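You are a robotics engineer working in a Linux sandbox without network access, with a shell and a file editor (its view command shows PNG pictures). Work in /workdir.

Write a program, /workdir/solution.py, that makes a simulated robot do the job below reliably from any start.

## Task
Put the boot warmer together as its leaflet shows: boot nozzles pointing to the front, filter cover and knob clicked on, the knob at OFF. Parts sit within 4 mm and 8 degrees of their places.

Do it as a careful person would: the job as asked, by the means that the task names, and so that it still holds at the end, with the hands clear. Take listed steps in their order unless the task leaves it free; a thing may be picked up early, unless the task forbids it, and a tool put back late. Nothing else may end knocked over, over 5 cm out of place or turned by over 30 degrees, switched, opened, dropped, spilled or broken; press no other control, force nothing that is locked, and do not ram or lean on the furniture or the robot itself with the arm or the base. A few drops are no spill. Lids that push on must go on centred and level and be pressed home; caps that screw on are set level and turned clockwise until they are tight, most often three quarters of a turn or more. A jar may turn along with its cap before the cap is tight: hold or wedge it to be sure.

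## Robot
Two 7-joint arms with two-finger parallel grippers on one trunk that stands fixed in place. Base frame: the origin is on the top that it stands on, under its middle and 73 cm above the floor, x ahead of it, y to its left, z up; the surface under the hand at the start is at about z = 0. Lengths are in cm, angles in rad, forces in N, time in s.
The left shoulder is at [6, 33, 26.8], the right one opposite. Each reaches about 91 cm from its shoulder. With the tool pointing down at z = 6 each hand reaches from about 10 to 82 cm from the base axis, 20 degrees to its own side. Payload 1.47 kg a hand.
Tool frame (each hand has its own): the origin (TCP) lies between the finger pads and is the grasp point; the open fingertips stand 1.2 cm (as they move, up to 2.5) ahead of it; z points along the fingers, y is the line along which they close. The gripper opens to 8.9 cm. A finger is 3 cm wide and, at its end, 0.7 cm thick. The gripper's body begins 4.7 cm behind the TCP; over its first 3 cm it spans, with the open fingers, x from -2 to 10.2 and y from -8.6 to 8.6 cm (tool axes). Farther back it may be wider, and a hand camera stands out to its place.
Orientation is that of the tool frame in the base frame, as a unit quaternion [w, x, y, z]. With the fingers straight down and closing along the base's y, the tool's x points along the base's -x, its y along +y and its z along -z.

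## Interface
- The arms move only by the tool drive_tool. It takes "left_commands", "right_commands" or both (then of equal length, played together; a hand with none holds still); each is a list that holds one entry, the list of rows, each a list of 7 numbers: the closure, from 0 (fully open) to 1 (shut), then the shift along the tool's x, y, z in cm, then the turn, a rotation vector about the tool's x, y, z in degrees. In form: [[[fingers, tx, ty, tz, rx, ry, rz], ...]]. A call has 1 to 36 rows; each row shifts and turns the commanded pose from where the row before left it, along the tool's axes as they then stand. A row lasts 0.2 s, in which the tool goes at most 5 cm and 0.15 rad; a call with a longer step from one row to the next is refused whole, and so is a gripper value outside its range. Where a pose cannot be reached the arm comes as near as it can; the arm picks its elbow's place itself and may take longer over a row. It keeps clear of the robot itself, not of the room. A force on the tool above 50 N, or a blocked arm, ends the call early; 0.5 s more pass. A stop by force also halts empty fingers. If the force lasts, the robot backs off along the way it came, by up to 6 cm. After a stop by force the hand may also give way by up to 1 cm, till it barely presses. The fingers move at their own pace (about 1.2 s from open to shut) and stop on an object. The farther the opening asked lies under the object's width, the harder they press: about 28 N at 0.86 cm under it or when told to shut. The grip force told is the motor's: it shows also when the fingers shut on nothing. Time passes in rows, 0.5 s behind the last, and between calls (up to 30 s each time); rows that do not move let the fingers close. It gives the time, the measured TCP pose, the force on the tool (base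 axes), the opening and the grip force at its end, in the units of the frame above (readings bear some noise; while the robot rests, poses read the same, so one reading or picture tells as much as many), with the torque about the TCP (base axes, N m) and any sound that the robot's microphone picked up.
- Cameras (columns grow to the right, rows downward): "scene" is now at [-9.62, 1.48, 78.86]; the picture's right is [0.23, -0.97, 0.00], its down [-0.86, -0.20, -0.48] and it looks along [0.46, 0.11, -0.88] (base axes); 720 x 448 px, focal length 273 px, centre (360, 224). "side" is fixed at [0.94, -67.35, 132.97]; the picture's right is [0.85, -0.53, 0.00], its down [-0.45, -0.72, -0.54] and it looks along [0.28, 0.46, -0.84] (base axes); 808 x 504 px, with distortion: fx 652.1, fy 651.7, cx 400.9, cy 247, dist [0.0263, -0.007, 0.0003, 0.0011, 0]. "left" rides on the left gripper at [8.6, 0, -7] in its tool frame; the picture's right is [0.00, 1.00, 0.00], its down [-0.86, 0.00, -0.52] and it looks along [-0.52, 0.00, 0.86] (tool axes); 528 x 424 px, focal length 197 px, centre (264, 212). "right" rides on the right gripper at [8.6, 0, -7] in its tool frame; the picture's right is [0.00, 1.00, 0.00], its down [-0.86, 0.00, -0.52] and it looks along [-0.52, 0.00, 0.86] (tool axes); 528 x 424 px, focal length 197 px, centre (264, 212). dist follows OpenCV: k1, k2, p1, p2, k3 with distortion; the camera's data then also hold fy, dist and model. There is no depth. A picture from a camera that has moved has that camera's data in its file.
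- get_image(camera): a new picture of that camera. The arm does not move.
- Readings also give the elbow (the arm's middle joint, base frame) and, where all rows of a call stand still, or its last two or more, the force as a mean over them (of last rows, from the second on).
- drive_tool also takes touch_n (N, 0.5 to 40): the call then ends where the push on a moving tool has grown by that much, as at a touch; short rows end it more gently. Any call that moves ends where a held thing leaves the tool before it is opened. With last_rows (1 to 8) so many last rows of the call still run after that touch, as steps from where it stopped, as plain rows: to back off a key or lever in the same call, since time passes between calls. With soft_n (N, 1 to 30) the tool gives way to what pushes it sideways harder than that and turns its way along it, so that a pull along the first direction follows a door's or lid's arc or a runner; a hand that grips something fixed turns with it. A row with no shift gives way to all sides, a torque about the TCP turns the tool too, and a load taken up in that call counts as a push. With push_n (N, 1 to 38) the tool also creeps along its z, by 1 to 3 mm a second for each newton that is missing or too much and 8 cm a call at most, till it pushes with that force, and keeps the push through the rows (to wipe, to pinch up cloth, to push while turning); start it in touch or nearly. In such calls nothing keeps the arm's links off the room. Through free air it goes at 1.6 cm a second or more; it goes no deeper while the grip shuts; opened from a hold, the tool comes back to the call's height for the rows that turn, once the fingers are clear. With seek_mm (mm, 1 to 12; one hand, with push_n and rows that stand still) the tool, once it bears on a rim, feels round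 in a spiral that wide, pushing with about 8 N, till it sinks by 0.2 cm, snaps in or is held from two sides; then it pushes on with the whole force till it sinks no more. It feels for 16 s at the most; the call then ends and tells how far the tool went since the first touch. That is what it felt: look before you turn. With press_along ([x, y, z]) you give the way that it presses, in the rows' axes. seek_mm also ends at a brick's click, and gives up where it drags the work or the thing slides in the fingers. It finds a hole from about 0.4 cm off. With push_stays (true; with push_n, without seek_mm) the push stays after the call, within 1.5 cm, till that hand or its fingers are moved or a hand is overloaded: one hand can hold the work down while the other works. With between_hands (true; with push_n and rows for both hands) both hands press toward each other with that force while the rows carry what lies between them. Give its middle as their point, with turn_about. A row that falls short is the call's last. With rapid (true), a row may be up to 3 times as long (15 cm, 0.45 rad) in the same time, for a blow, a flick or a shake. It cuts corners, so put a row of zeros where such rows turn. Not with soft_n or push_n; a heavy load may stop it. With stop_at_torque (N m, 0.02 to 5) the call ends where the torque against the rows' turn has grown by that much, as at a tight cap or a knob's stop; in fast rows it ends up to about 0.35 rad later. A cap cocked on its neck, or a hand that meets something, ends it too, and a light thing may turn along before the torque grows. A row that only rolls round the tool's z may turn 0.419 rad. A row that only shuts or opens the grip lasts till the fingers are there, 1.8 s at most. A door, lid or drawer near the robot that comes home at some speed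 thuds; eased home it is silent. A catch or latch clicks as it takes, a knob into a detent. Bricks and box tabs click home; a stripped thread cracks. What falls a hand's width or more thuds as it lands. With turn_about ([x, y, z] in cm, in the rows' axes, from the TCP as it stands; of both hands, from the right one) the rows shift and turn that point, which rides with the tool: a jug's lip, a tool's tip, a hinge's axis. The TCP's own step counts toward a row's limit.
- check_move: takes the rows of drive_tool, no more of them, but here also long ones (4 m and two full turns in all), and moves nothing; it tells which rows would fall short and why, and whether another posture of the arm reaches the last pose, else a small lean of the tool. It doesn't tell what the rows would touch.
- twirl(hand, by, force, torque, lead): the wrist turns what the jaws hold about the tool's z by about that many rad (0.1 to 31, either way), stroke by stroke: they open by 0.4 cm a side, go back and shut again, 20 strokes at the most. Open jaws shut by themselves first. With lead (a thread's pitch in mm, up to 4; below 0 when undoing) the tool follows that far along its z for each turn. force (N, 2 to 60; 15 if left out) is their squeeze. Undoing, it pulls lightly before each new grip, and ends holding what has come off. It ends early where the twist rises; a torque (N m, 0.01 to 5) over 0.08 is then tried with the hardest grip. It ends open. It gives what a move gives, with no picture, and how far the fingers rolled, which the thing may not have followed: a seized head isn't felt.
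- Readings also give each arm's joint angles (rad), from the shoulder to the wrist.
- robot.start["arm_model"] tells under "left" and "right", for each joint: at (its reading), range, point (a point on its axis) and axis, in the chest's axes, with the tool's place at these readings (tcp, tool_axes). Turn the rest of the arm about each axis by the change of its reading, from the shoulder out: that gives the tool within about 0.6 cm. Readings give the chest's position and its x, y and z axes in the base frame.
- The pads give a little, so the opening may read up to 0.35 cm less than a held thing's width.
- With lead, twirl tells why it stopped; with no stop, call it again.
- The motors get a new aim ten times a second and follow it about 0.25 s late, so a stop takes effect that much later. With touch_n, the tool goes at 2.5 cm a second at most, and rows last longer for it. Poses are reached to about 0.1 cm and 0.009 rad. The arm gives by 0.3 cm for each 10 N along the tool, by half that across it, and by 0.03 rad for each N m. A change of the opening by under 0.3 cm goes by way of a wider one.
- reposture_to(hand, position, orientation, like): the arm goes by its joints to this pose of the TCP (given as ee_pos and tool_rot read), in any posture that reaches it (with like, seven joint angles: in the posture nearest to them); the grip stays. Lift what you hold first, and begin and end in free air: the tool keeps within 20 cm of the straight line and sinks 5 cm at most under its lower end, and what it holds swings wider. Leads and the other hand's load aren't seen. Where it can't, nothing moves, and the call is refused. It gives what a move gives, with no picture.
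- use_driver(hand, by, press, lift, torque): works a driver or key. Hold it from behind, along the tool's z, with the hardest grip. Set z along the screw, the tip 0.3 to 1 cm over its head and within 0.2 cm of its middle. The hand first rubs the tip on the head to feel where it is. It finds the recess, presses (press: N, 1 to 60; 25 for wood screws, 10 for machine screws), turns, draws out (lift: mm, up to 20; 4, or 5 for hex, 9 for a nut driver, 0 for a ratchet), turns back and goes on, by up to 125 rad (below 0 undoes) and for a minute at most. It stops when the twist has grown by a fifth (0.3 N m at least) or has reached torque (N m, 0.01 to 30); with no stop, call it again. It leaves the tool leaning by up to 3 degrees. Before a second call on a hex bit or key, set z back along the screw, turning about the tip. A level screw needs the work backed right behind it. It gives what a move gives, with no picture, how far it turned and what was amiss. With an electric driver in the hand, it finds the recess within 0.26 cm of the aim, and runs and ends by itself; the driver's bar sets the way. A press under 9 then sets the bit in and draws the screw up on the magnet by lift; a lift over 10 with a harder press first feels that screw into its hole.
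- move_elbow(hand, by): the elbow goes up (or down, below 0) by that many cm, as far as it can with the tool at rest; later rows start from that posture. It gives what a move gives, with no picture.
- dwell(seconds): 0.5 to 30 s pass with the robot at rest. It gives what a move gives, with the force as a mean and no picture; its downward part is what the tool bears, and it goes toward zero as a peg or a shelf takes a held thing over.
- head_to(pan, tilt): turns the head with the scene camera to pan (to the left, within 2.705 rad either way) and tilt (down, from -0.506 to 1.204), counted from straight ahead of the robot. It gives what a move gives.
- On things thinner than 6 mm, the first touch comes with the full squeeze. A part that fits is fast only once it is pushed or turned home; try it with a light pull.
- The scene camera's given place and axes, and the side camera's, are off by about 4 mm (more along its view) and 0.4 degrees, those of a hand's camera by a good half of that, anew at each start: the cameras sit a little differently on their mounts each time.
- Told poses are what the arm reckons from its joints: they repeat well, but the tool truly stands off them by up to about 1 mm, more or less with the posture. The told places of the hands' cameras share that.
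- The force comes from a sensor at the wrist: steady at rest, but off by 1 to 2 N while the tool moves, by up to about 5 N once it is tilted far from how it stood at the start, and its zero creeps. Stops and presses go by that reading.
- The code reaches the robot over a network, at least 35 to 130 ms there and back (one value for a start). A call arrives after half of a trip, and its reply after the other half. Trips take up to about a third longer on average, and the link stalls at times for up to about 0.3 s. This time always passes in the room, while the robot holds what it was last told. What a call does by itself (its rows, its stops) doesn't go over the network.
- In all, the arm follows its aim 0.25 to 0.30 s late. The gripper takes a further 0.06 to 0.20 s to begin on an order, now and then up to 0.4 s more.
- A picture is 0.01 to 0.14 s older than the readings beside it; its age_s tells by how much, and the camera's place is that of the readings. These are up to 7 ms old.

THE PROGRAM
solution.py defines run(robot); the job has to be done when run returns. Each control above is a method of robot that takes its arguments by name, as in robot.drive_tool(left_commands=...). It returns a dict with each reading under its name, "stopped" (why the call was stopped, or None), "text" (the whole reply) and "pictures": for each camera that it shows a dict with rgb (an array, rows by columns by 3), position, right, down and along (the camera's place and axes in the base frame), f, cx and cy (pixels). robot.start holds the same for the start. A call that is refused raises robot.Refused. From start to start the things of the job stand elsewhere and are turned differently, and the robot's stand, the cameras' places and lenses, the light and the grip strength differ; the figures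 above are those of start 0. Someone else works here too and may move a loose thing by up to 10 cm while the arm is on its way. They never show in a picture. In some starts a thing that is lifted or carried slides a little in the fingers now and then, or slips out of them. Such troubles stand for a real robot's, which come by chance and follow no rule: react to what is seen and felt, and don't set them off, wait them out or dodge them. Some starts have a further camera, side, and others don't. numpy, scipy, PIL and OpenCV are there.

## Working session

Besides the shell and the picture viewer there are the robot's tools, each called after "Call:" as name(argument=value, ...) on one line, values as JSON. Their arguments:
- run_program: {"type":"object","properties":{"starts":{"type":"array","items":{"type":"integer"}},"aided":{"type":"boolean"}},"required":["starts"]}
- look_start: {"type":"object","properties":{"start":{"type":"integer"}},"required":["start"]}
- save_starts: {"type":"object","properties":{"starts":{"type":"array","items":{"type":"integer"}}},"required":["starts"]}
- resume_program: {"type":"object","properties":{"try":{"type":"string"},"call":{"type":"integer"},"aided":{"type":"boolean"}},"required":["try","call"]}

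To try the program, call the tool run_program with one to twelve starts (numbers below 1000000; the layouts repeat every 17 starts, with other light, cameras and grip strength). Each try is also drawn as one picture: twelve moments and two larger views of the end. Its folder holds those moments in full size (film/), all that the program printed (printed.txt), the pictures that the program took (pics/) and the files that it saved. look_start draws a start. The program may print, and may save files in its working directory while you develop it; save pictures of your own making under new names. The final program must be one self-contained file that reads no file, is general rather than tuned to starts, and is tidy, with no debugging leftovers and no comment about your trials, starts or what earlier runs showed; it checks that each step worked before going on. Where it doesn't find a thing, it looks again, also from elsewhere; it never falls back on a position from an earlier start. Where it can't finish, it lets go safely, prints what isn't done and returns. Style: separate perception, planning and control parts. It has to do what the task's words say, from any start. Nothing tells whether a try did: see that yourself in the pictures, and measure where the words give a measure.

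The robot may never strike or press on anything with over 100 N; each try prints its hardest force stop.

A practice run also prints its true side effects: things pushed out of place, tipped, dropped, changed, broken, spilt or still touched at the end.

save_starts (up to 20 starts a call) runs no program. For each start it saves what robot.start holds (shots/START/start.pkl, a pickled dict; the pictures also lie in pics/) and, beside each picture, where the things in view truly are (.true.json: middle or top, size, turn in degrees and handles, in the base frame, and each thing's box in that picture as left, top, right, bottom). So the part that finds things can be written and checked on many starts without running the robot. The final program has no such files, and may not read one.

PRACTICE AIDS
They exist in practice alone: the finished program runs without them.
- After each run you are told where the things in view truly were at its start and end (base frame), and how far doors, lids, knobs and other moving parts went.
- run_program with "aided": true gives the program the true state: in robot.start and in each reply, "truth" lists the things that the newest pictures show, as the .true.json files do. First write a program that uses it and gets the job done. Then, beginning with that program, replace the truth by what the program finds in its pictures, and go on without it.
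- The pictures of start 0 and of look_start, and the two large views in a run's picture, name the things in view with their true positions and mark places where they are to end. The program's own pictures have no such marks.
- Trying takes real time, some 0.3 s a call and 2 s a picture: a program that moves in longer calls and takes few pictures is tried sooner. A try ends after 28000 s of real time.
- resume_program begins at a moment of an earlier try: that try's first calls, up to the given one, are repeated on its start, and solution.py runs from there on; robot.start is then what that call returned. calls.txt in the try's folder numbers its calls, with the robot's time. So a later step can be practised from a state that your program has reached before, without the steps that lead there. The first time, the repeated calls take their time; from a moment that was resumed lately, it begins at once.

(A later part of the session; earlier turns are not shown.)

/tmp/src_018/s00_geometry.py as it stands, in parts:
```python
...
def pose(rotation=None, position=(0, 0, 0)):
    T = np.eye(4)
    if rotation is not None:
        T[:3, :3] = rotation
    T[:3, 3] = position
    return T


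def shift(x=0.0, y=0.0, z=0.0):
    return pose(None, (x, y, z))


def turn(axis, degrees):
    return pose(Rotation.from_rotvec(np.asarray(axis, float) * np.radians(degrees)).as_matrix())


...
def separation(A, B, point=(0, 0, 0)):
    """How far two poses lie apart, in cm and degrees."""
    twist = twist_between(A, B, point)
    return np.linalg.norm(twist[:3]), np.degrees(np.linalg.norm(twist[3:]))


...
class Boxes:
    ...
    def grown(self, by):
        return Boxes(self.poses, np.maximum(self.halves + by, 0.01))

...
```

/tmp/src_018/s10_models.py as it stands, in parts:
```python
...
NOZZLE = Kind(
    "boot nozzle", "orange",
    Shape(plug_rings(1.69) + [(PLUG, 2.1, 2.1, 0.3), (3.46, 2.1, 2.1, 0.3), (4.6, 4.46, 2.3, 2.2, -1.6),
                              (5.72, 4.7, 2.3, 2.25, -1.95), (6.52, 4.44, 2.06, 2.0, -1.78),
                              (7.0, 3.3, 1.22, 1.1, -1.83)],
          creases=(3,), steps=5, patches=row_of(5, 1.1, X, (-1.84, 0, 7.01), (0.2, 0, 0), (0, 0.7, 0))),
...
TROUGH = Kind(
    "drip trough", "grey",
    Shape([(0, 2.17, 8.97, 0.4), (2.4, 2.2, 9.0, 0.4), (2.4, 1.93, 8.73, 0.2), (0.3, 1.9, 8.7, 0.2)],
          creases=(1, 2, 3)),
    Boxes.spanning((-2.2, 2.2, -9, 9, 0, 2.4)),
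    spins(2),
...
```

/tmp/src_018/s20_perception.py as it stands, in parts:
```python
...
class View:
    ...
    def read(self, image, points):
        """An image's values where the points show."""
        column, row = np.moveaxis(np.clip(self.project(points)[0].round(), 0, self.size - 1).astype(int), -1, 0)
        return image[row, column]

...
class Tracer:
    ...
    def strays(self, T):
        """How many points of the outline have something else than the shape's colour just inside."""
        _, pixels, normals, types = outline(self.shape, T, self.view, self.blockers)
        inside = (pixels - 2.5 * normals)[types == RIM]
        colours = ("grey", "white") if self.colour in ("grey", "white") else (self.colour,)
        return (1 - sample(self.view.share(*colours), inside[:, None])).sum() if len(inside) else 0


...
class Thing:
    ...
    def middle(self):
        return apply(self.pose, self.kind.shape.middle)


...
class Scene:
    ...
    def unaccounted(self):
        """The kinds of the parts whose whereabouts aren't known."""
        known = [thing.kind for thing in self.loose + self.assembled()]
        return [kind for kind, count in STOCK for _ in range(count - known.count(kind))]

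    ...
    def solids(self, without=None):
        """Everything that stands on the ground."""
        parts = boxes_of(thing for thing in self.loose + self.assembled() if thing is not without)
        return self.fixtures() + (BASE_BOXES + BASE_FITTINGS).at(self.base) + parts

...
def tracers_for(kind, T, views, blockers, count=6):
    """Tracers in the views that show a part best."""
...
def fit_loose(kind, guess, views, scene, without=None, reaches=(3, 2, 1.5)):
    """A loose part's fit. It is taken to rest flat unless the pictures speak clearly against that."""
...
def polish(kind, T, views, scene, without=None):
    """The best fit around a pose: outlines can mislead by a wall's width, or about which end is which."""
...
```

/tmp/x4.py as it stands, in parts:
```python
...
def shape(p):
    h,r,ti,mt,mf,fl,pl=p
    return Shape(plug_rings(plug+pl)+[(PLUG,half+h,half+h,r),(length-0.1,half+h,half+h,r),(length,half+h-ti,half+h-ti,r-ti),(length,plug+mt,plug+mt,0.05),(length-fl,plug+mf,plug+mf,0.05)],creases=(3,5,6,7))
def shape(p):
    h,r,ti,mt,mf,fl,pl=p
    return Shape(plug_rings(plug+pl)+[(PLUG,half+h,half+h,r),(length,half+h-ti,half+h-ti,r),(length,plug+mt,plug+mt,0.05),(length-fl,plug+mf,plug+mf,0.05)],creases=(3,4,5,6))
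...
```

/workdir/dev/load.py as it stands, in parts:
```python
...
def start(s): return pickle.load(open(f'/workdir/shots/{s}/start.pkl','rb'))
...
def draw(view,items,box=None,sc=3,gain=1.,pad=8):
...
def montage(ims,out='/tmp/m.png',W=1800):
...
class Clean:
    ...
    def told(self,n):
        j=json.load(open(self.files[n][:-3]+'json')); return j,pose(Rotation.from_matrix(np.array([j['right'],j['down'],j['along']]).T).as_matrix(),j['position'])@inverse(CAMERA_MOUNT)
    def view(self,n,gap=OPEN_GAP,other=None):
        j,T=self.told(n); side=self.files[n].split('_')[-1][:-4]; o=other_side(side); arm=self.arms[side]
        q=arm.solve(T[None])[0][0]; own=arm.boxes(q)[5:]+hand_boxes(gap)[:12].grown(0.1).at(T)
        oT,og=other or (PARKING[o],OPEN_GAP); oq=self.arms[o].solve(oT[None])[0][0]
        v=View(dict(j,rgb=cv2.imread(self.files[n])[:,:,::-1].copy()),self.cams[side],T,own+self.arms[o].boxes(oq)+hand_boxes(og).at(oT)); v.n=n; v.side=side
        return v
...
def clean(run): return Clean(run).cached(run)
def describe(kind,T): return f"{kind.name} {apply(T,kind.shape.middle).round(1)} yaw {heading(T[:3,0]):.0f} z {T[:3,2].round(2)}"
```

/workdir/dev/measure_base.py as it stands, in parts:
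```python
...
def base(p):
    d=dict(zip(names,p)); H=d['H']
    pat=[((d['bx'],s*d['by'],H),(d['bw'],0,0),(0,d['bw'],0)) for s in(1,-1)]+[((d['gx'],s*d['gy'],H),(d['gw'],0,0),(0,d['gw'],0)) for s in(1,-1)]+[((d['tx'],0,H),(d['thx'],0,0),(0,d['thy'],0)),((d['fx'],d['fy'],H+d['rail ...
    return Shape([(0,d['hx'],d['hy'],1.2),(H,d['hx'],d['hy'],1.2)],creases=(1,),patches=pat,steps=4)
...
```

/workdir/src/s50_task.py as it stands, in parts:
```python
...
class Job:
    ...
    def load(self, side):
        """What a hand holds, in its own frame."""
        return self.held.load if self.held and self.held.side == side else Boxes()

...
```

```bash
cd /workdir; cat src/s40_control.py; cat dev/load.py; cat dev/debug.py; cat dev/pics.py
```

```text
# ======================================================================================
# Control: rows for the robot, and what it reads back
# ======================================================================================

class Setback(Exception):
    """A step that didn't go as planned, and where that was."""

    def __init__(self, text, where=None):
        super().__init__(text)
        self.where = where


class NoWay(Setback):
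    """A move that wasn't begun."""


class Stuck(Exception):
    """The job can't go on."""


def rows_along(path, closure, stride):
    """Rows that follow a path of tool poses, setting off and ending gently."""
    steps = np.array([separation(A, B) for A, B in zip(path, path[1:])])
    effort = np.r_[0, np.cumsum(np.maximum(steps[:, 0] / stride, steps[:, 1] / 7.5) + 1e-9)]
    count = int(np.ceil(effort[-1]))
    shares = np.ones(count) if count < 2 else np.r_[0.5, np.ones(count - 1), 0.5]
    places = np.interp(np.cumsum(shares) / shares.sum() * effort[-1], effort, np.arange(len(path)))
    rows, here = [], path[0]
    for place in places:
        k = min(int(place), len(path) - 2)
        there = between(path[k], path[k + 1], place - k)
        step = inverse(here) @ there
        rows.append([closure, *step[:3, 3].tolist(), *np.degrees(rotation_vector(step[:3, :3])).tolist()])
        here = there
    return rows


class Hand:
    """One arm of the robot, with its gripper and its camera."""

    def __init__(self, robot, name):
        self.robot, self.name = robot, name
        start = robot.start
        self.arm = Arm(start["arm_model"][name], pose(np.array(start["chest axes"]).T, start["chest position"]))
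        self.catches = 0  # snaps heard less pops heard
        self._read(start)
        self.closure = float(np.clip(1 - self.gap / OPEN_GAP, 0, 1))

    def _read(self, reply):
        w, x, y, z = reply[f"{self.name}_tool_rot"]
        self.pose = pose(Rotation.from_quat([x, y, z, w]).as_matrix(), reply[f"{self.name}_ee_pos"])
        self.joints = np.array(reply[f"{self.name}_joint angles"], float)
        self.gap = reply[f"{self.name}_finger_gap"]
        self.force = np.array(reply[f"{self.name}_wrist_force"], float)
        self._listen(reply)
        return reply["stopped"]

    def _listen(self, reply):
        heard = str(reply.get("heard", ""))
        self.catches += heard.count("snap") - heard.count("pop")

    def _drive(self, rows, **options):
        """Plays the rows. Gives the reason why they were stopped, or None."""
        for first in range(0, len(rows), 36):
            commands = {f"{self.name}_commands": [rows[first:first + 36]]}
            try:
                stopped = self._read(self.robot.drive_tool(**commands, **options))
            except self.robot.Refused as refusal:
                raise Setback(f"the {self.name} hand refused a move: {refusal}") from None
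            if stopped:
                return stopped
        return None

    def _still(self, count=1):
        return [[self.closure, 0, 0, 0, 0, 0, 0]] * count

    def slide(self, *targets, stride=3.0, **options):
        """Goes in straight lines through the targets."""
        corners = [self.pose, *targets]
        rows = [row for A, B in zip(corners, corners[1:]) for row in rows_along([A, B], self.closure, stride)]
        return self._drive(rows, **options)

    def travel(self, legs, target):
        """Follows a route that ends at the target."""
        for leg in legs:
            end = target if leg is legs[-1] else self.arm.tools(leg.posture)[0]
            stopped = self._swing(leg.posture, end) if leg.by_joints else self.slide(end, stride=4.0)
            if not stopped and leg is legs[-1] and self.is_off(end, 0.3) and not self.is_off(end, 1.5):
                stopped = self.slide(end)
            if stopped or self.is_off(end, 0.6 if leg is legs[-1] else 1.5):
                raise Setback(f"the {self.name} hand didn't get through: {stopped or 'out of reach'}")

    def is_off(self, target, tolerance):
        distance, angle = separation(self.pose, target)
        return distance > tolerance or angle > 3 * tolerance

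    def _swing(self, posture, end):
        """Goes by the joints, in pieces so short that the robot has no reason to choose another way."""
        change = np.abs(posture - self.joints)
        if change.max() < 0.2:
            return self.slide(end)
        stops = np.linspace(self.joints, posture, int(change[:6].max() / 1.2) + 2)[1:]
        for q, T in zip(stops, [*self.arm.tools(stops)[:-1], end]):
            x, y, z, w = Rotation.from_matrix(T[:3, :3]).as_quat().tolist()
            try:
                stopped = self._read(self.robot.reposture_to(hand=self.name, position=T[:3, 3].tolist(),
                                                             orientation=[w, x, y, z], like=q.tolist()))
            except self.robot.Refused:
                on_the_way = self.arm.tools(np.linspace(self.joints, q, 20)[1:-1])
                stopped = self._drive(rows_along([self.pose, *on_the_way, T], self.closure, 4.0))
            if stopped or self.is_off(T, 1.5):
                return stopped or "out of reach"
        return None

    def open_to(self, gap):
        self.closure = float(np.clip(1 - gap / OPEN_GAP, 0, 1))
        self._drive(self._still())

    def grip(self):
        self.closure = 1.0
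        self._drive(self._still())
        self._drive(self._still())

    def holds(self, width):
        return self.closure == 1.0 and -0.5 < self.gap - width < 0.4

    def lower(self, target, force):
        """Goes slowly toward a target till it meets that force. The stop leaves the hand all but unloaded."""
        return self.slide(target, stride=0.25, touch_n=force)

    def seek(self):
        """Feels around on a rim for the way in."""
        self._drive(self._still(6), push_n=10, press_along=self._downward(), seek_mm=4)

    def drag(self, target):
        return self.slide(target, stride=0.6, push_n=5, press_along=self._downward())

    def _downward(self):
        return (-self.pose[2, :3]).tolist()

    def _weigh(self):
        self._drive(self._still(3))
        return self.force[2]

    def resists_pull(self):
        """Whether what the hand holds stays put under a light pull."""
        at_rest = self._weigh()
        for _ in range(5):
            self.slide(shift(z=0.07) @ self.pose)
            if at_rest - self._weigh() > 3:
                return True
        return False

    def picture(self):
        reply = self.robot.get_image(camera=self.name)
        self._listen(reply)
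        return reply["pictures"][self.name]
import pickle,sys,json,glob,time,os
_SRC=sorted(glob.glob('/workdir/src/s*.py'))
for _f in _SRC: exec(compile(open(_f).read(),_f,'exec'))
np.set_printoptions(precision=2,suppress=True,linewidth=200)
def start(s): return pickle.load(open(f'/workdir/shots/{s}/start.pkl','rb'))
def survey(s): return pickle.load(open(f'/workdir/data/survey{s}.pkl','rb'))
KINDS={k.name:k for k,_ in STOCK}
def upright_truth(truth):
    out=[]
    for t in truth:
        k=KINDS.get(t['name'])
        if k and t['tilt']==0:
            T=turn(Z,t['yaw']+90); T[:3,3]=np.array(t['centre'])-T[:3,:3]@k.shape.middle; out.append((k,T))
    return out
def base_y(truth): return [t['centre'][1] for t in truth if t['name']=='boot warmer base'][0]
def views_of(d):
    chest=pose(None,(0.01,0.01,26.8)); arms={h:Arm(d['arm_model'][h],chest) for h in HANDS}; cams={h:Camera() for h in HANDS}; out=[]
    for sh in d['shots']:
        B=Boxes()
        for h,(T,q,g) in sh['state'].items():
            B=B+(arms[h].boxes(q)[5:]+hand_boxes(g).grown(0.1)[:12].at(T) if h==sh['hand'] else arms[h].boxes(q)+hand_boxes(g).at(T))
        v=View(sh['pic'],cams[sh['hand']],sh['state'][sh['hand']][0],B); v.tag=sh['tag']; v.hand=sh['hand']; out.append(v)
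    return out,cams
def draw(view,items,box=None,sc=3,gain=1.,pad=8):
    im=cv2.resize(np.clip(view.rgb[:,:,::-1]*gain,0,255).astype(np.uint8),None,fx=sc,fy=sc,interpolation=cv2.INTER_CUBIC); pts=[]
    for shape,T,occ in items:
        P,uv,n,ty=outline(shape,T,view,occ)
        for u,k in zip(uv,ty):
            cv2.circle(im,tuple(int(round(v*4)) for v in (u+0.5)*sc-0.5),4,[(0,255,0),(255,0,255),(0,255,255)][k],-1,cv2.LINE_AA,2); pts.append(u)
    if box is None and pts:
        pts=np.array(pts); box=[*np.maximum(pts.min(0)-pad,0),*(pts.max(0)+pad)]
    if box is not None:
        x0,y0,x1,y1=[int(v*sc) for v in box]; im=im[y0:y1,x0:x1]
    return im
def wire(im,v,B,sc,col=(0,255,0)):
    for c in B.corners():
        uv,z=v.project(c)
        if z.min()<1: continue
        for i in range(8):
            for b in(1,2,4):
                if not i&b: cv2.line(im,tuple(int(x) for x in (uv[i]+.5)*sc),tuple(int(x) for x in (uv[i|b]+.5)*sc),col,1,cv2.LINE_AA)
def montage(ims,out='/tmp/m.png',W=1800):
    rows=[];cur=[];w=0
    for i in ims:
        i=i[:,:W]
        if w+i.shape[1]>W: rows.append(cur);cur=[];w=0
        cur.append(i); w+=i.shape[1]
    rows.append(cur); R=[]
    for r in rows:
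        H=max(i.shape[0] for i in r); x=np.hstack([cv2.copyMakeBorder(i,0,H-i.shape[0],0,0,0) for i in r]); R.append(cv2.copyMakeBorder(x,0,2,0,W-x.shape[1],0))
    cv2.imwrite(out,np.vstack(R))
def calibrated(s):
    d=survey(s); V,cams=views_of(d); c=pickle.load(open('/workdir/data/calib.pkl','rb'))[s]
    for h in HANDS: cams[h].correction,cams[h].table=c['cams'][h]
    return d,V,cams,c['base'],c['board']
def scene_of(s):
    d,V,cams,base,board=calibrated(s); l,tp,th,cp,ch=pickle.load(open('/workdir/data/scenes.pkl','rb'))[s]
    return d,V,Scene(base,board,l,Boxes(tp,th),Boxes(cp,ch))
def full_scene(s):
    P,base,board,leaflet,t,c=pickle.load(open(f'/workdir/data/parts{s}.pkl','rb'))
    return Scene(base,board,leaflet,Boxes(*t),Boxes(*c),[Thing(KINDS[n],T) for n,T in P])
def arms_of(s):
    st=start(s); return {h:Arm(st['arm_model'][h],pose(np.array(st['chest axes']).T,st['chest position'])) for h in HANDS}
NAMED={p.name:p for p in PLACES}
def runview(run,n):
    d=pickle.load(open(f'/workdir/runs/{run}/v{n:03d}.pkl','rb'))
    R=d['told'][:3,:3]
    pic=dict(right=R[:,0],down=R[:,1],along=R[:,2],position=d['told'][:3,3],rgb=cv2.imdecode(d['png'],1)[:,:,::-1].copy(),f=d['focal'],cx=d['centre'][0]+.5,cy=d['centre'][1]+.5)
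    v=View(pic,Camera(*d['cam']),d['tool'],Boxes(*d['robot'])); v.d=d; v.n=n
    return v
def runscene(v):
    s=v.d['scene']
    return Scene(s['base'],s['board'],s['leaflet'],Boxes(*s['table']),Boxes(*s['clutter']),[Thing(KINDS[n],T) for n,T in s['loose']],{NAMED[n]:T for n,T in s['fitted']})
def survey_views(run,count=20):
    V=[runview(run,n) for n in range(count)]; cams={}
    for v in V[::-1]: v.camera=cams.setdefault(v.d['side'],Camera(pose(),v.camera.table))
    return V,cams
class Clean:
    """Views of a run without logging, by call number."""
    def __init__(self,run):
        D=f'/workdir/runs/{run}'; calls=[l.split() for l in open(D+'/calls.txt') if 'get_image' in l]
        fs=[f for f in sorted(glob.glob(D+'/pics/*.png')) if not os.path.basename(f).startswith('000')]
        self.files={int(c[0]):f for c,f in zip(calls,fs)}; self.arms=arms_of(0); self.cams={h:Camera() for h in HANDS}; self.planner=Planner(self.arms)
    def told(self,n):
        j=json.load(open(self.files[n][:-3]+'json')); return j,pose(Rotation.from_matrix(np.array([j['right'],j['down'],j['along']]).T).as_matrix(),j['position'])@inverse(CAMERA_MOUNT)
    def view(self,n,gap=OPEN_GAP,other=None):
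        j,T=self.told(n); side=self.files[n].split('_')[-1][:-4]; o=other_side(side); arm=self.arms[side]
        q=arm.solve(T[None])[0][0]; own=arm.boxes(q)[5:]+hand_boxes(gap)[:12].grown(0.1).at(T)
        oT,og=other or (PARKING[o],OPEN_GAP); oq=self.arms[o].solve(oT[None])[0][0]
        v=View(dict(j,rgb=cv2.imread(self.files[n])[:,:,::-1].copy()),self.cams[side],T,own+self.arms[o].boxes(oq)+hand_boxes(og).at(oT)); v.n=n; v.side=side
        return v
    def survey(self,search=True):
        me=self; first=list(self.files)[:24]
        class J(Job):
            def __init__(s): s.cameras=me.cams; s.scene=None; s.seen=[]
            def views_from(s,side,poses):
                out=[me.view(n) for T in poses for n in first if me.files[n].endswith(side+'.png') and separation(me.told(n)[1],T)[0]<1.5]; s.seen+=out
                return out
            def search(s,*a):
                if search: Job.search(s,*a)
        j=J(); j.survey(); self.scene,self.views=j.scene,j.seen
        return j.scene
    def cached(self,run):
        f=f'/tmp/clean_{run}.pkl'
        if os.path.exists(f):
            c,s=pickle.load(open(f,'rb'))
            for h in HANDS: self.cams[h].correction,self.cams[h].table=c[h]
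            self.scene=Scene(s[0],s[1],s[2],Boxes(*s[3]),Boxes(*s[4]),[Thing(KINDS[n],T) for n,T in s[5]])
        else:
            s=self.survey(); pickle.dump(({h:(c.correction,c.table) for h,c in self.cams.items()},(s.base,s.board,s.leaflet,(s.table.poses,s.table.halves),(s.clutter.poses,s.clutter.halves),[(t.kind.name,t.pose) for t in s.loose])),open(f,'wb'))
        return self
def clean(run): return Clean(run).cached(run)
def describe(kind,T): return f"{kind.name} {apply(T,kind.shape.middle).round(1)} yaw {heading(T[:3,0]):.0f} z {T[:3,2].round(2)}"


# ---- development logging (not part of the final file) ----
import pickle as _pk, time as _tm, traceback as _tb
np.set_printoptions(precision=2, suppress=True, linewidth=200)
_LOG = open('log.txt', 'w'); _S = dict(n=0, truth=[], job=None, calls=0)
def _log(*a):
    print(*a, file=_LOG, flush=True)
def _slant(T): return round(float(np.degrees(np.arccos(np.clip(-T[2, 2], -1, 1)))))
def _terr(kind, T):
    c = apply(T, kind.shape.middle); tr = [t for t in _S['truth'] if t['name'] == kind.name]
    if not tr: return ''
    t = min(tr, key=lambda t: np.linalg.norm(t['centre'] - c))
    return f"err {c - t['centre']} yaw {heading(T[:3, 0]):.0f}/{t['yaw'] + 90:.0f} tilt {np.degrees(np.arccos(np.clip(T[2, 2], -1, 1))):.1f}/{t['tilt']}"
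class _Robot:
    def __init__(self, robot): self._r = robot; self.start = robot.start; self.Refused = robot.Refused
    def __getattr__(self, name):
        f = getattr(self._r, name)
        def call(**k):
            try: r = f(**k)
            except self.Refused as e: _log(f"    REFUSED {name} {str(e)[:200]} {k if name == 'reposture_to' else ''}"); raise
            _S['calls'] += 1
            if name == 'get_image':
                _S['truth'] = r.get('truth', [])
                if r.get('heard'): _log('    PICTURE HEARD', r['heard'])
            else:
                side = 'left' if 'left_commands' in k or k.get('hand') == 'left' else 'right'
                opts = ' '.join(f'{a}={b}' for a, b in k.items() if a in ('touch_n', 'push_n', 'seek_mm'))
                extra = ' '.join(str(b) for a, b in r.items() if 'went' in a or 'heard' in a)
                stop = r['stopped'] or ''
                stop = 'TOUCH' if 'changed by as much' in stop else 'SANK' if 'it sank' in stop else stop[:150]
                if name == 'reposture_to' and np.abs(np.array(r[side + '_joint angles']) - k['like']).max() > 0.2: _log(f"    repos {side[0]} like {np.array(k['like'])} got {np.array(r[side + '_joint angles'])}")
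                if opts or stop or extra:
                    _log(f"    #{_S['calls']} t{r['time']:.0f} {side[0]} {opts} {np.array(r[side + '_ee_pos'])} F {np.array(r[side + '_wrist_force'])} gap {r[side + '_finger_gap']} {extra} {stop}")
                known = ('time', 'left', 'right', 'chest', 'head', 'stopped', 'truth', 'heard', 'the left tool went', 'the right tool went')
                odd = [l for l in r['text'].split('\n') if l.strip() and not l.startswith(known)]
                if odd: _log('      text:', odd[:4])
            return r
        return call
def _wrap(owner, name, after=None, before=None):
    f = getattr(owner, name) if owner else globals()[name]
    def g(*a, **k):
        if before: before(*a, **k)
        t = _tm.time()
        try: r = f(*a, **k)
        except (ValueError, IndexError): _S['tb'] = _tb.format_exc(); raise
        if after: after(r, _tm.time() - t, *a, **k)
        return r
    if owner: setattr(owner, name, g)
    else: globals()[name] = g
def _state(scene):
    return scene and dict(base=scene.base, board=scene.board, leaflet=scene.leaflet, table=(scene.table.poses, scene.table.halves), clutter=(scene.clutter.poses, scene.clutter.halves),
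                loose=[(t.kind.name, t.pose) for t in scene.loose], fitted=[(p.name, t) for p, t in scene.fitted.items()])
def _saveview(v, dt, job):
    v.n = _S['n']; _S['n'] += 1
    _pk.dump(dict(png=cv2.imencode('.png', v.rgb[:, :, ::-1])[1], told=v.told, focal=v.focal, centre=v.centre, tool=v.tool, robot=(v.robot.poses, v.robot.halves), side=job.busy, cam=(v.camera.correction, v.camera.table),
                  truth=_S['truth'], scene=_state(job.scene), joints=job.hand.joints, gap=job.hand.gap, held=job.held and job.held.side == job.busy and (job.held.thing.kind.name, job.held.grasp)), open(f'v{v.n:03d}.pkl', 'wb'))
_wrap(Job, 'view', _saveview)
def _vs(views): return 'v' + ','.join(str(getattr(v, 'n', '?')) for v in views[:4])
def _plan(t, dt, P, scene, place, busy):
    _log(f"PLAN {place.name} #{_S['calls']} {dt:.0f}s:", t and f"{'' if t.place else 'DRAG ' if t.drags else 'DETOUR '}{t.side} {t.thing.kind.name} {t.thing.middle.round(1)} cost {t.cost:.1f} w {t.width} slant {_slant(t.pick)}/{_slant(t.goal @ t.grasp)} pt {apply(t.grasp, (0, 0, fingertip(t.width) - 0.6)).round(1)} goal {t.goal[:3, 3].round(1)} back {t.backs_out}")
_wrap(Planner, 'next_transfer', _plan)
_wrap(None, 'polish', lambda r, dt, kind, T, views, *a: _log(f"  polish {kind.name} {_vs(views)} at {apply(r.pose, kind.shape.middle).round(1)} q {r.quality:.2f} n {r.points:.0f} moved {np.round(separation(r.pose, T, kind.shape.middle), 2)}", _terr(kind, r.pose) if len(views) < 5 else ''))
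_wrap(None, 'fit_held', lambda r, dt, kind, T, v, b: _log(f"  held {kind.name} {_vs(v)} q {r.quality:.2f} n {r.points:.0f} in tool {v[0].tool[:3, :3].T @ twist_between(T, r.pose, kind.shape.middle)[:3]} {np.degrees(v[0].tool[:3, :3].T @ twist_between(T, r.pose)[3:]).round(1)}", _terr(kind, r.pose)))
_wrap(None, 'fit_standing', lambda r, dt, kind, T, views, b: _log(f"  standing {kind.name} {_vs(views)} q {r.quality:.2f} n {r.points:.0f} moved {twist_between(T, r.pose, kind.shape.middle)[:3]} {np.degrees(twist_between(T, r.pose)[3:]).round(1)}", _terr(kind, r.pose)))
_wrap(None, 'follow_base', lambda r, dt, views, scene, *a: _log(f"  base {_vs(views)} q {r.quality:.2f} n {r.points:.0f} at {r.pose[:3, 3]} {heading(r.pose[:3, 0]):.2f}", [t['centre'] for t in _S['truth'] if t['name'] == 'boot warmer base']))
_wrap(None, 'find_parts', lambda r, dt, views, scene, wanted, low, high, thorough=False: _log(f"  find_parts {_vs(views)} {dt:.0f}s thorough {thorough} wanted {len(wanted)} left {[k.name for k in r]}"))
_wrap(None, 'missing_from', lambda r, dt, views, scene, things: r and _log(f"  missing {_vs(views)} {[(t.kind.name, t.middle.round(1)) for t in r]}"))
_wrap(Job, 'misfit', lambda r, dt, job, place, views: _log(f"  misfit {place.name} {r and round(r, 2)}"))
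_wrap(Job, 'insert', lambda r, dt, job, t: _log(f"  inserted {r}"), lambda job, t: _log(f"  insert: home {(t.goal @ t.grasp)[:3, 3]}"))
_wrap(Hand, 'resists_pull', lambda r, dt, h: _log(f"  pull {r}"))
_wrap(Hand, 'grip', lambda r, dt, h: _log(f"  grip gap {h.gap} F {h.force}"))
def _rec(job, s):
    _log(f"RECOVER #{_S['calls']} {s} {s.where}")
    if s.__context__ is not None or 'nothing to work' in str(s): _log(_S.get('tb'))
    if 'get through' in str(s): _log('    at', job.hand.joints, job.hand.pose[:3, 3], 'route', _S['legs'][0], [(l.posture, l.by_joints) for l in _S['legs'][1]], _S['legs'][2][:3, 3])
_wrap(Job, 'recover', None, _rec)
_wrap(None, 'calibrate', lambda r, *a: _log(f"  calibrated q {r.quality:.2f} {r.pose[:3, 3]}"))
_wrap(Job, 'inspect', None, lambda job, p: _log(f"INSPECT {p}"))
def _drift(r, dt, h, legs, target):
    if abs(h.joints[2]) > 0.35: _log(f"    drift {h.name[0]} {h.joints} planned {legs[-1].posture}")
_wrap(Hand, 'travel', _drift, lambda h, legs, target: _S.update(legs=(h.joints, legs, target)))
_wrap(Job, 'look_over', None, lambda job: _log('LOOK OVER'))
for _n in ('advance', 'survey'): _wrap(Job, _n)
def _anyroute(r, dt, m, start, haven, goal):
    if r is None or dt > 4: _log(f"    ROUTE {r and len(r)} {dt:.0f}s from {start} to {goal} room {m.room(np.array([start, goal]))}")
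_wrap(Mover, 'any_route', _anyroute)
_run = run
def run(robot):
    t = _tm.time()
    try: _run(_Robot(robot))
    except Exception: print(_tb.format_exc())
    print(f"[{_S['n']} views, {_tm.time() - t:.0f}s, cpu {_tm.process_time():.0f}s]")
"""pics.py RUN            list;   pics.py RUN n n n [sc=]   montage of a clean run's pictures"""
import sys,glob,json,os,cv2,numpy as np
run=sys.argv[1]; D=f'/workdir/runs/{run}'
calls=[l.split() for l in open(D+'/calls.txt') if 'get_image' in l]
fs=[f for f in sorted(glob.glob(D+'/pics/*.png')) if not os.path.basename(f).startswith('000')]
times={int(c[0]):c[1] for c in calls}; files={int(c[0]):f for c,f in zip(calls,fs)}
opts=dict(a.split('=') for a in sys.argv[2:] if '=' in a); ns=[int(a) for a in sys.argv[2:] if '=' not in a]
if not ns:
    lo,hi=float(opts.get('t0',0)),float(opts.get('t1',1e9)); out=[]
    for n,f in files.items():
        j=json.load(open(f[:-3]+'json')); R=np.array([j['right'],j['down'],j['along']]).T
        M=np.array([[0,1,0],[-0.8557,0,-0.5175],[-0.5175,0,0.8557]]).T; Rt=R@M.T; p=np.array(j['position'])-Rt@[8.6,0,-7]
        if lo<=float(times[n])<=hi: out.append(f"{n}{f.split('_')[-1][0]} t{float(times[n]):.0f} ({p[0]:.1f},{p[1]:.1f},{p[2]:.1f}) s{np.degrees(np.arccos(np.clip(-Rt[2,2],-1,1))):.0f}")
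    print(' | '.join(out))
else:
    sc=float(opts.get('sc',1)); g=float(opts.get('gain',1)); ims=[]
    for n in ns:
        im=cv2.resize(np.clip(cv2.imread(files[n])*g,0,255).astype(np.uint8),None,fx=sc,fy=sc,interpolation=cv2.INTER_CUBIC); cv2.putText(im,f'{n} t{times[n]}',(4,16),0,0.6,(0,255,255),2); ims.append(im)
    k=max(1,int(1600//ims[0].shape[1])); ims+=[ims[0]*0]*(-len(ims)%k)
    cv2.imwrite('/tmp/m.png',np.vstack([np.hstack(ims[i:i+k]) for i in range(0,len(ims),k)]))
```

```bash
cd /workdir; head -c 1500 runs/019_start170/printed.txt; echo; python dev/pics.py 019_start170 | tr '|' '\n' | awk '{n=$1+0; if (n<=300) printf "%s |", $0}' | head -c 6000
```

```text
Setback: the right boot nozzle doesn't go in.
Setback: the right boot nozzle doesn't go in.
Setback: the right boot nozzle doesn't go in.
Setback: the right boot nozzle doesn't go in.
Setback: the right boot nozzle doesn't go in.
Stopped because the right boot nozzle fails again and again. Not done: right boot nozzle, left glove tube, right glove tube, left glove paddle, right glove paddle.

5l t9 (27.5,54.0,35.1) s4  | 7l t10 (27.5,32.0,35.2) s4  | 9l t12 (27.5,10.0,35.1) s4  | 13r t18 (27.6,-54.0,35.1) s4  | 15r t20 (27.6,-32.0,35.1) s4  | 17r t22 (27.6,-9.9,35.2) s4  | 19r t28 (34.8,2.2,27.9) s8  | 21r t30 (34.4,2.2,27.9) s8  | 23r t32 (34.3,2.5,27.9) s8  | 25r t35 (34.5,2.7,27.9) s8  | 27r t39 (53.8,-7.6,34.1) s6  | 29r t41 (53.9,-27.5,34.0) s6  | 31r t43 (53.9,-47.6,34.0) s6  | 36l t52 (34.7,2.7,27.9) s8  | 38l t55 (34.4,2.7,28.0) s8  | 40l t58 (34.2,2.3,27.9) s8  | 42l t60 (34.5,2.1,28.0) s8  | 44l t64 (53.8,12.4,34.1) s6  | 46l t66 (53.8,32.4,34.1) s6  | 48l t68 (53.9,52.3,34.1) s6  | 51l t102 (29.5,36.5,18.1) s15  | 53l t104 (27.5,36.5,10.3) s15  | 61l t116 (33.3,6.4,17.9) s15  | 63l t117 (33.1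,6.2,18.4) s13  | 69l t130 (35.5,6.2,22.2) s13  | 72l t146 (32.7,21.4,20.8) s0  | 74l t148 (32.8,21.3,15.1) s0  | 82l t162 (59.8,48.1,11.6) s0  | 88l t170 (59.2,48.2,19.5) s2  | 95r t184 (27.3,21.8,14.9) s15  | 97r t185 (27.4,23.4,8.1) s15  | 105r t197 (34.0,5.8,15.7) s15  | 111r t207 (33.8,2.6,21.8) s16  | 115r t212 (29.2,-40.2,14.9) s15  | 117r t214 (27.5,-39.4,7.8) s15  | 125r t226 (33.9,-3.2,15.3) s15  | 131r t236 (36.2,-5.3,21.8) s16  | 135r t241 (25.6,-28.2,15.8) s16  | 137r t243 (23.9,-26.7,8.0) s16  | 145r t256 (27.7,2.4,15.2) s15  | 151r t266 (27.4,5.5,21.9) s15  | 154r t275 (46.6,-18.2,22.4) s0  | 156r t276 (46.5,-18.2,16.2) s0  | 164r t288 (41.0,7.3,21.3) s0  | 170r t299 (40.9,7.3,27.2) s1  | 173r t308 (46.9,-32.2,22.5) s0  | 175r t310 (46.7,-32.5,16.2) s0  | 183r t323 (41.1,-3.3,21.4) s0  | 189r t334 (41.0,-3.3,27.3) s0  | 195l t345 (52.1,31.8,22.5) s0  | 197l t347 (52.1,31.8,16.3) s0  | 205l t359 (40.9,7.1,30.1) s0  | 211l t370 (41.2,7.5,35.9) s2  | 213l t375 (37.1,52.2,22.6) s20  | 215l t378 (38.5,57.4,22.7) s20  | 217l t380 (33.2,58.8,22.7) s20  | 221l t386 (38.9,66.9,11.2) s45  | 223l t387 (37.8,63.2,7.4) s45  | 232l t404 (41.2,-1.8,29.4) s45  | 234l t406 (41.3,-1.9,29.5) s46  | 239r t413 (41.2,-12.3,31.6) s58  | 249l t435 (41.1,5.9,31.9) s46  | 251l t437 (37.4,-3.1,40.5) s20  | 253l t441 (40.7,-2.2,40.9) s6  | 255l t444 (43.0,0.2,40.5) s20  | 260r t453 (39.9,-36.9,18.6) s0  | 262r t455 (39.9,-36.9,12.4) s1  | 270r t468 (41.1,7.3,34.8) s1  | 276r t479 (40.9,7.2,40.6) s0  | 281l t487 (36.2,41.0,18.7) s0  | 283l t489 (36.1,41.0,12.5) s0  | 291l t504 (41.2,-3.2,34.9) s0  | 298l t530 (41.2,-3.3,34.8) s0  | 300l t531 (41.3,-3.2,34.7) s0  |
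```

```bash
cd /workdir; cat > /tmp/t1.py <<'E'
exec(open('/workdir/dev/load.py').read())
for r in ('019_start170','019_start171','019_start186'):
    c=clean(r); print(r, c.scene.base[:3,3], [k.name for k in c.scene.unaccounted()])
    for t in c.scene.loose: print('   ',describe(t.kind,t.pose))
E
OMP_NUM_THREADS=1 python /tmp/t1.py
```

```text
019_start170 [34.44  2.    1.19] ['boot tube']
    drip trough [ 22.6 -26.7   2.4] yaw 56 z [0.01 0.02 1.  ]
    filter cover [27.3 25.   2.3] yaw 0 z [-0. -0.  1.]
    boot nozzle [37.9 41.   4.7] yaw 0 z [ 0. -0.  1.]
    glove paddle [32.5 21.7  5.9] yaw 28 z [0. 0. 1.]
    boot nozzle [ 38.  -37.    4.7] yaw 0 z [-0. -0.  1.]
    boot tube [ 46.6 -18.2   6.6] yaw 61 z [-0.  0.  1.]
    glove paddle [ 64.7 -36.8   1.3] yaw -13 z [ 0.97 -0.23 -0.11]
    glove tube [33.9 28.6  6. ] yaw 24 z [ 0. -0.  1.]
    boot tube [ 46.9 -32.4   6.6] yaw 16 z [-0.  0.  1.]
    boot tube [52.1 31.9  6.6] yaw 38 z [-0. -0.  1.]
    timer knob [ 26.7 -39.3   2.2] yaw 23 z [-0. -0.  1.]
    air filter [27.3 34.7  3.7] yaw 1 z [-0. -0. -1.]
    glove tube [ 57.7 -22.5   4.8] yaw 76 z [ 0. -0.  1.]
019_start171 [34.36 -8.04  1.19] ['glove paddle', 'boot tube']
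    glove paddle [ 49.8 -18.8   6. ] yaw 151 z [-0.  0.  1.]
    filter cover [28.8 15.1  2.3] yaw 157 z [-0. -0.  1.]
    boot nozzle [37.9 30.9  4.7] yaw 0 z [-0. -0.  1.]
    glove tube [36. 11.  6.] yaw 23 z [-0.  0.  1.]
    boot nozzle [ 37.9 -47.    4.7] yaw -0 z [0. 0. 1.]
    drip trough [ 21.5 -38.6   2.4] yaw 123 z [ 0. -0.  1.]
    boot tube [ 48.8 -29.6   6.6] yaw 30 z [-0. -0.  1.]
    boot tube [48.4 13.1  6.6] yaw 66 z [-0. -0.  1.]
    air filter [27.3 26.4  3.7] yaw -0 z [ 0. -0.  1.]
    timer knob [ 27.8 -51.    2.3] yaw -148 z [0.01 0.02 1.  ]
    boot tube [49.5 -5.6  6.6] yaw 6 z [0. 0. 1.]
    glove tube [ 19.2 -27.5   7.1] yaw -61 z [-0.33 -0.15 -0.93]
019_start186 [34.44 -2.95  1.17] ['glove paddle', 'glove tube']
    filter cover [25.4 19.6  2.3] yaw 129 z [-0.  0.  1.]
    boot tube [50.6 11.7  6.6] yaw 22 z [0. 0. 1.]
    boot nozzle [37.9 36.   4.7] yaw -0 z [0. 0. 1.]
    boot nozzle [ 38.  -41.9   4.7] yaw 0 z [-0. -0.  1.]
    boot tube [ 47.6 -26.6   6.6] yaw 62 z [-0. -0.  1.]
    glove paddle [ 35.8 -34.8   6. ] yaw 124 z [-0. -0.  1.]
    boot tube [ 48.7 -45.5   6.5] yaw 1 z [-0.    0.01  1.  ]
    boot tube [50.1 34.1  6.6] yaw 75 z [-0. -0.  1.]
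    air filter [27.4 31.5  3.7] yaw 0 z [ 0. -0.  1.]
    timer knob [ 26.7 -44.2   2.1] yaw 26 z [0. 0. 1.]
    drip trough [ 19.1 -35.5   2.2] yaw -3 z [ 1.   -0.09  0.01]
    glove tube [ 33.4 -50.6   4.8] yaw -51 z [ 0. -0.  1.]
```

```bash
cd /workdir; python - <<'E'
s=open('dev/load.py').read()
s=s.replace("separation(me.told(n)[1],T)[0]<1.5]","separation(me.told(n)[1],T)[0]<1.5 and separation(me.told(n)[1],T)[1]<5]")
open('dev/load.py','w').write(s)
E
rm /tmp/clean_019*; time OMP_NUM_THREADS=1 python /tmp/t1.py
```

```text
019_start170 [34.43  2.    1.19] []
    drip trough [ 22.6 -26.6   2.4] yaw 56 z [0.02 0.02 1.  ]
    filter cover [27.3 25.   2.3] yaw 0 z [-0. -0.  1.]
    boot nozzle [ 37.9 -37.    4.7] yaw 0 z [-0.  0.  1.]
    boot nozzle [38.  41.1  4.7] yaw 180 z [ 0. -0.  1.]
    glove paddle [ 64.7 -36.8   1.3] yaw -13 z [ 0.97 -0.23 -0.11]
    boot tube [52.1 31.9  6.6] yaw 38 z [ 0. -0.  1.]
    boot tube [ 46.9 -32.4   6.6] yaw 17 z [-0.  0.  1.]
    glove tube [34.  28.6  6. ] yaw 18 z [ 0. -0.  1.]
    boot tube [ 46.6 -18.2   6.6] yaw 60 z [-0.  0.  1.]
    glove paddle [32.8 21.3  6. ] yaw 28 z [ 0. -0.  1.]
    timer knob [ 26.6 -39.2   2.2] yaw 23 z [-0.  0.  1.]
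    air filter [27.4 36.5  3.7] yaw -0 z [ 0. -0.  1.]
    boot tube [35.2 55.5  2.1] yaw 47 z [ 0.31  0.95 -0.  ]
    glove tube [ 57.7 -22.4   4.8] yaw -11 z [0. 0. 1.]
019_start171 [34.36 -8.04  1.19] []
    filter cover [28.8 15.1  2.3] yaw 157 z [-0. -0.  1.]
    boot nozzle [37.9 30.9  4.7] yaw 0 z [-0. -0.  1.]
    drip trough [ 21.5 -38.6   2.4] yaw 123 z [0. 0. 1.]
    glove paddle [ 49.9 -18.8   6. ] yaw 151 z [-0.  0.  1.]
    boot tube [48.4 13.1  6.6] yaw 65 z [-0.  0.  1.]
    boot nozzle [ 37.9 -47.    4.7] yaw -0 z [0. 0. 1.]
    boot tube [ 48.8 -29.5   6.6] yaw 31 z [-0.  0.  1.]
    glove tube [36.1 10.9  6. ] yaw 23 z [ 0. -0.  1.]
    glove paddle [29.2 37.4  4.8] yaw 122 z [0. 0. 1.]
    air filter [27.3 26.4  3.7] yaw -0 z [ 0. -0.  1.]
    boot tube [ 36.2 -61.5   2.1] yaw -42 z [-0.03 -1.   -0.  ]
    glove tube [ 18.7 -27.9   4.8] yaw 39 z [-0.  0.  1.]
    timer knob [ 27.7 -51.    2.2] yaw -149 z [0. 0. 1.]
    boot tube [49.5 -5.6  6.6] yaw 6 z [0. 0. 1.]
019_start186 [34.44 -2.95  1.18] []
    filter cover [25.5 19.6  2.3] yaw 130 z [-0.  0.  1.]
    boot tube [50.6 11.7  6.6] yaw 21 z [-0.  0.  1.]
    boot nozzle [37.9 36.   4.7] yaw -0 z [0. 0. 1.]
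    boot nozzle [ 38.  -41.9   4.7] yaw 0 z [ 0. -0.  1.]
    boot tube [ 47.5 -26.5   6.6] yaw 61 z [ 0. -0.  1.]
    boot tube [ 48.7 -45.5   6.6] yaw 1 z [0. 0. 1.]
    air filter [27.4 31.5  3.7] yaw -0 z [ 0. -0.  1.]
    boot tube [50.1 34.1  6.6] yaw 74 z [ 0. -0.  1.]
    glove tube [34.5 43.5  4.8] yaw 41 z [0. 0. 1.]
    drip trough [ 19.1 -36.2   2.2] yaw -4 z [-1.    0.07  0.01]
    timer knob [ 26.7 -44.2   2.1] yaw 27 z [0. 0. 1.]
    glove paddle [23.6 39.2  6. ] yaw 150 z [ 0. -0.  1.]
    glove tube [ 33.4 -50.6   4.8] yaw 40 z [ 0. -0.  1.]
    glove paddle [ 35.8 -34.7   6. ] yaw 125 z [ 0. -0.  1.]
real	2m10.673s
user	2m8.288s
sys	0m1.272s
```

```bash
cd /workdir; cat > /tmp/t2.py <<'E'
exec(open('/workdir/dev/load.py').read())
c=clean('019_start186'); sc=c.scene
th=[t for t in sc.loose if t.kind is TROUGH][0]
first=list(c.files)[:20]
V=[c.view(n) for n in first]
truth=pickle.load(open('/workdir/shots/16/start.pkl','rb')) if 0 else None
import glob
for f in glob.glob('/workdir/shots/16/pics/*.true.json')[:1]:
    print([t for t in json.load(open(f)) if 'trough' in t['name']] if isinstance(json.load(open(f)),list) else json.load(open(f)).keys())
best=None
for yaw in range(-30,31,5):
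    g=shift(17.8,-37.1,0)@turn(Z,yaw)
    f=fit_loose(TROUGH,g,V,sc,th)
    if best is None or f.merit>best.merit: best=f
print('true',describe(TROUGH,best.pose),best.quality,best.points,best.merit)
f=fit_loose(TROUGH,th.pose,V,sc,th); print('wrong',describe(TROUGH,f.pose),f.quality,f.points,f.merit)
ims=[]
for name,vs in (('survey',V),('insp',[c.view(n) for n in (135,137,139)]),('pick',[c.view(n,gap=6.4) for n in (143,145)])):
    a=fit_loose(TROUGH,best.pose,vs,sc,th); b=polish(TROUGH,th.pose,vs,sc,th)
    print(name,'true',describe(TROUGH,a.pose),round(a.quality,2),a.points,round(a.merit),'| wrong',describe(TROUGH,b.pose),round(b.quality,2),b.points,round(b.merit))
    for t in tracers_for(TROUGH,best.pose,vs,sc.solids(th).grown(-0.1),3):
        ims.append(draw(t.view,[(TROUGH.shape,a.pose,t.blockers)],sc=2,pad=20)); ims.append(draw(t.view,[(TROUGH.shape,b.pose,t.blockers)],sc=2,pad=20))
montage(ims)
E
OMP_NUM_THREADS=1 python /tmp/t2.py
```

```text
dict_keys(['time_s', 'things'])
true drip trough [ 17.9 -37.2   1.2] yaw -3 z [-0. -0.  1.] 0.5507465657515195 880.0 226.1644435188523
wrong drip trough [ 19.  -36.2   2.2] yaw -2 z [-1.    0.06  0.01] 0.40789719442806655 318.0 38.39027977240583
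survey true drip trough [ 17.9 -37.2   1.2] yaw -3 z [-0. -0.  1.] 0.55 880.0 225 | wrong drip trough [ 19.1 -36.2   2.2] yaw -6 z [ 1.   -0.06  0.01] 0.35 749.0 39
insp true drip trough [ 17.9 -37.1   1.2] yaw -3 z [-0. -0.  1.] 0.55 765.0 197 | wrong drip trough [ 18.9 -36.2   2.2] yaw -4 z [-1.    0.05  0.01] 0.36 273.0 20
pick true drip trough [ 17.9 -37.1   1.2] yaw -3 z [-0. -0.  1.] 0.62 722.0 239 | wrong drip trough [ 18.5 -36.6   2.2] yaw -3 z [-1.    0.07  0.01] 0.45 249.0 43
```

View /tmp/m.png

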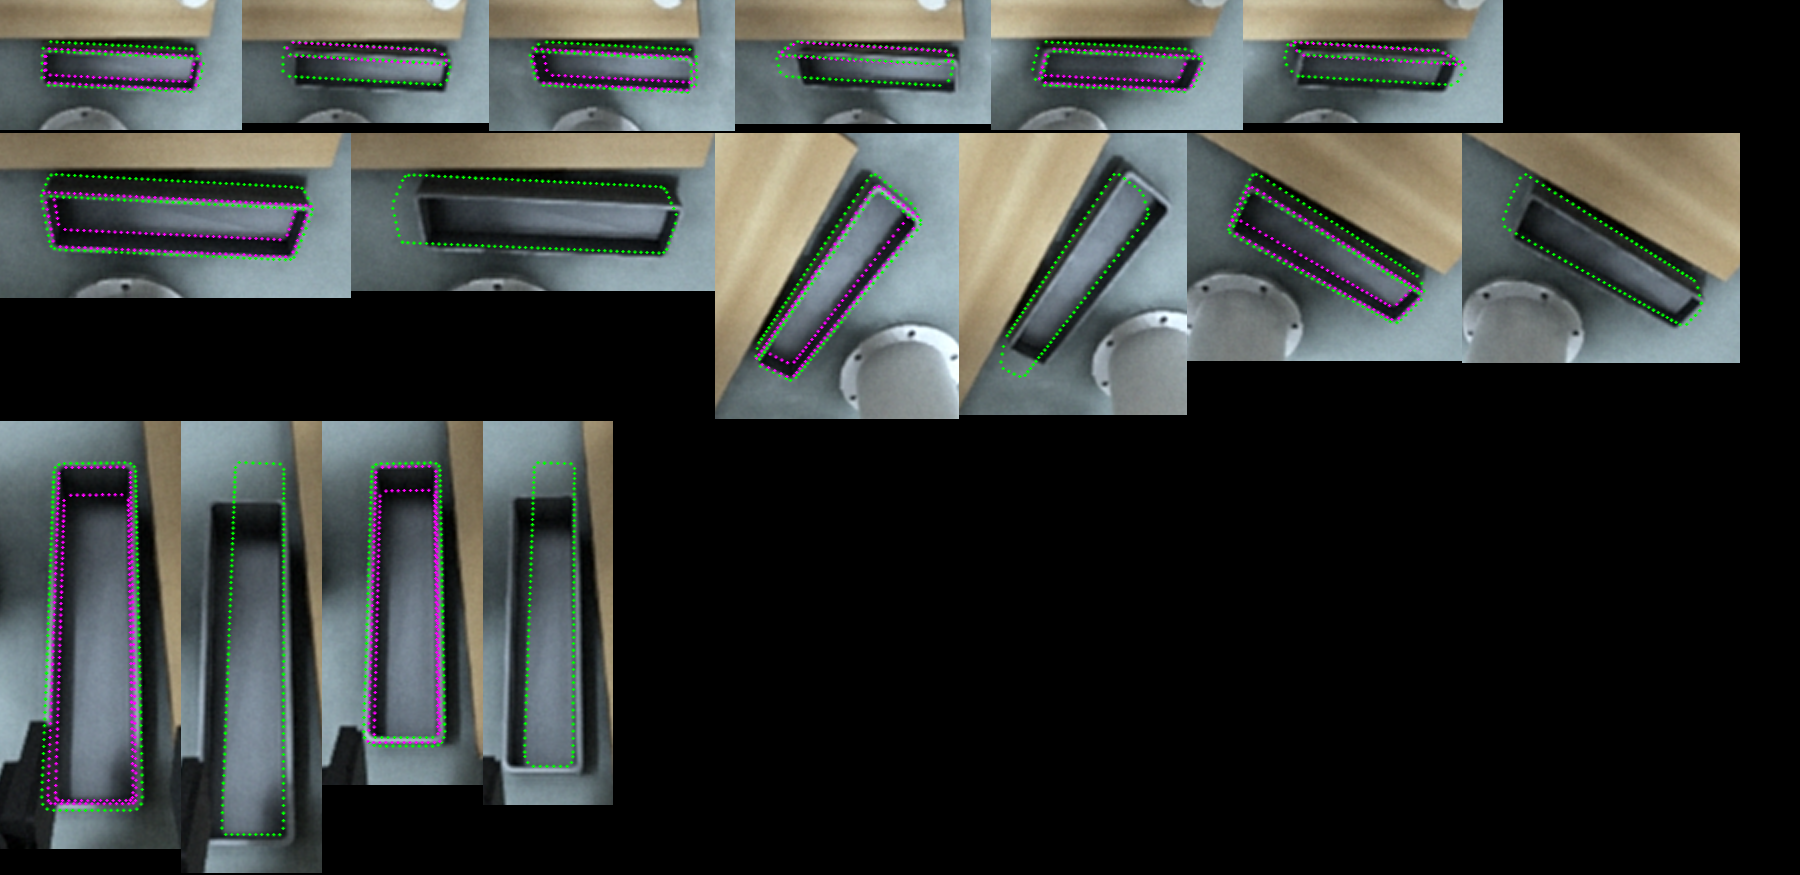

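```bash
cd /workdir; cat > /tmp/t3.py <<'E'
exec(open('/workdir/dev/load.py').read())
def about(c,R): return shift(*c)@R@shift(*-np.array(c))
def rep(name,kind,guesses,vs,sc,th,ims=None):
    out=[]
    for g in guesses:
        t0=time.time(); f=fit_loose(kind,g,vs,sc,th); dt=time.time()-t0
        tr=tracers_for(kind,f.pose,vs,sc.solids(th).grown(-0.1))
        out.append(f"q{f.quality:.2f} n{f.points:.0f} m{f.merit:.0f} s{sum(t.strays(f.pose) for t in tr):.0f}")
        if ims is not None:
            for t in tr[:2]: ims.append(draw(t.view,[(kind.shape,f.pose,t.blockers)],sc=3,pad=14))
    print(name,' | '.join(out),f'{dt:.2f}s')
ims=[]
c=clean('019_start170'); sc=c.scene
th=[t for t in sc.loose if t.kind is NOZZLE and t.middle[1]>0][0]
F=about(NOZZLE.shape.middle,turn(Z,180))
rep('survey',NOZZLE,[th.pose,th.pose@F],[c.view(n) for n in list(c.files)[:20]],sc,th,ims)
rep('281',NOZZLE,[th.pose,th.pose@F],[c.view(281,gap=6.6)],sc,th,ims)
rep('281,283',NOZZLE,[th.pose,th.pose@F],[c.view(281,gap=6.6),c.view(283,gap=6.6)],sc,th)
t0=time.time(); polish(NOZZLE,th.pose,[c.view(n) for n in list(c.files)[:20]],sc,th); print(time.time()-t0)
montage(ims)
E
OMP_NUM_THREADS=1 python /tmp/t3.py; python dev/pics.py 019_start171 | tr '|' '\n' | awk '{n=$1+0; if (n>=320 && n<=400) printf "%s |", $0}'; cat runs/019_start171/printed.txt | head -20
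```

```text
survey q0.53 n479 m116 s43 | q0.66 n475 m177 s5 0.12s
281 q0.68 n126 m55 s1 | q0.73 n127 m62 s1 0.03s
281,283 q0.58 n299 m90 s3 | q0.75 n304 m143 s3 0.05s
1.7216949462890625
 320r t593 (35.3,10.3,24.6) s31  | 322r t612 (41.1,13.8,23.2) s20  | 324r t615 (44.4,12.9,23.5) s6  | 326r t618 (46.8,10.4,23.1) s20  | 334l t651 (44.1,12.8,15.2) s15  | 336l t654 (45.2,14.1,8.9) s15  | 344l t668 (63.5,27.9,6.3) s15  | 346l t670 (63.4,27.7,6.5) s19  | 351l t678 (60.1,27.8,14.0) s17  | 354l t683 (58.6,25.9,22.0) s20  | 356l t685 (61.4,28.6,22.4) s6  | 359l t690 (61.9,31.6,22.0) s20  | 366r t719 (47.5,28.0,8.5) s60  | 368r t721 (53.0,28.0,5.2) s60  | 378r t739 (35.3,-21.8,20.7) s30  | 384r t750 (35.4,-27.0,25.2) s29  | 388l t758 (32.0,39.1,19.2) s15  | 390l t760 (30.9,38.4,14.0) s15  | 398l t776 (35.3,4.6,27.0) s15  |Setback: the left hand didn't get through: stopped (left hand): the held thing left the tool; the commanded pose is now the measured one.
Setback: the glove tube isn't as it was.
Setback: the right glove paddle doesn't go in.
Setback: the right hand didn't get through: stopped (right hand): the held thing left the tool; the commanded pose is now the measured one.
Setback: the right glove paddle doesn't go in.
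Setback: the right glove paddle doesn't go in.
Setback: the right glove paddle isn't in its place.
Setback: the right glove paddle isn't in its place.
Stopped because the right glove paddle fails again and again. Not done: right glove paddle.
```

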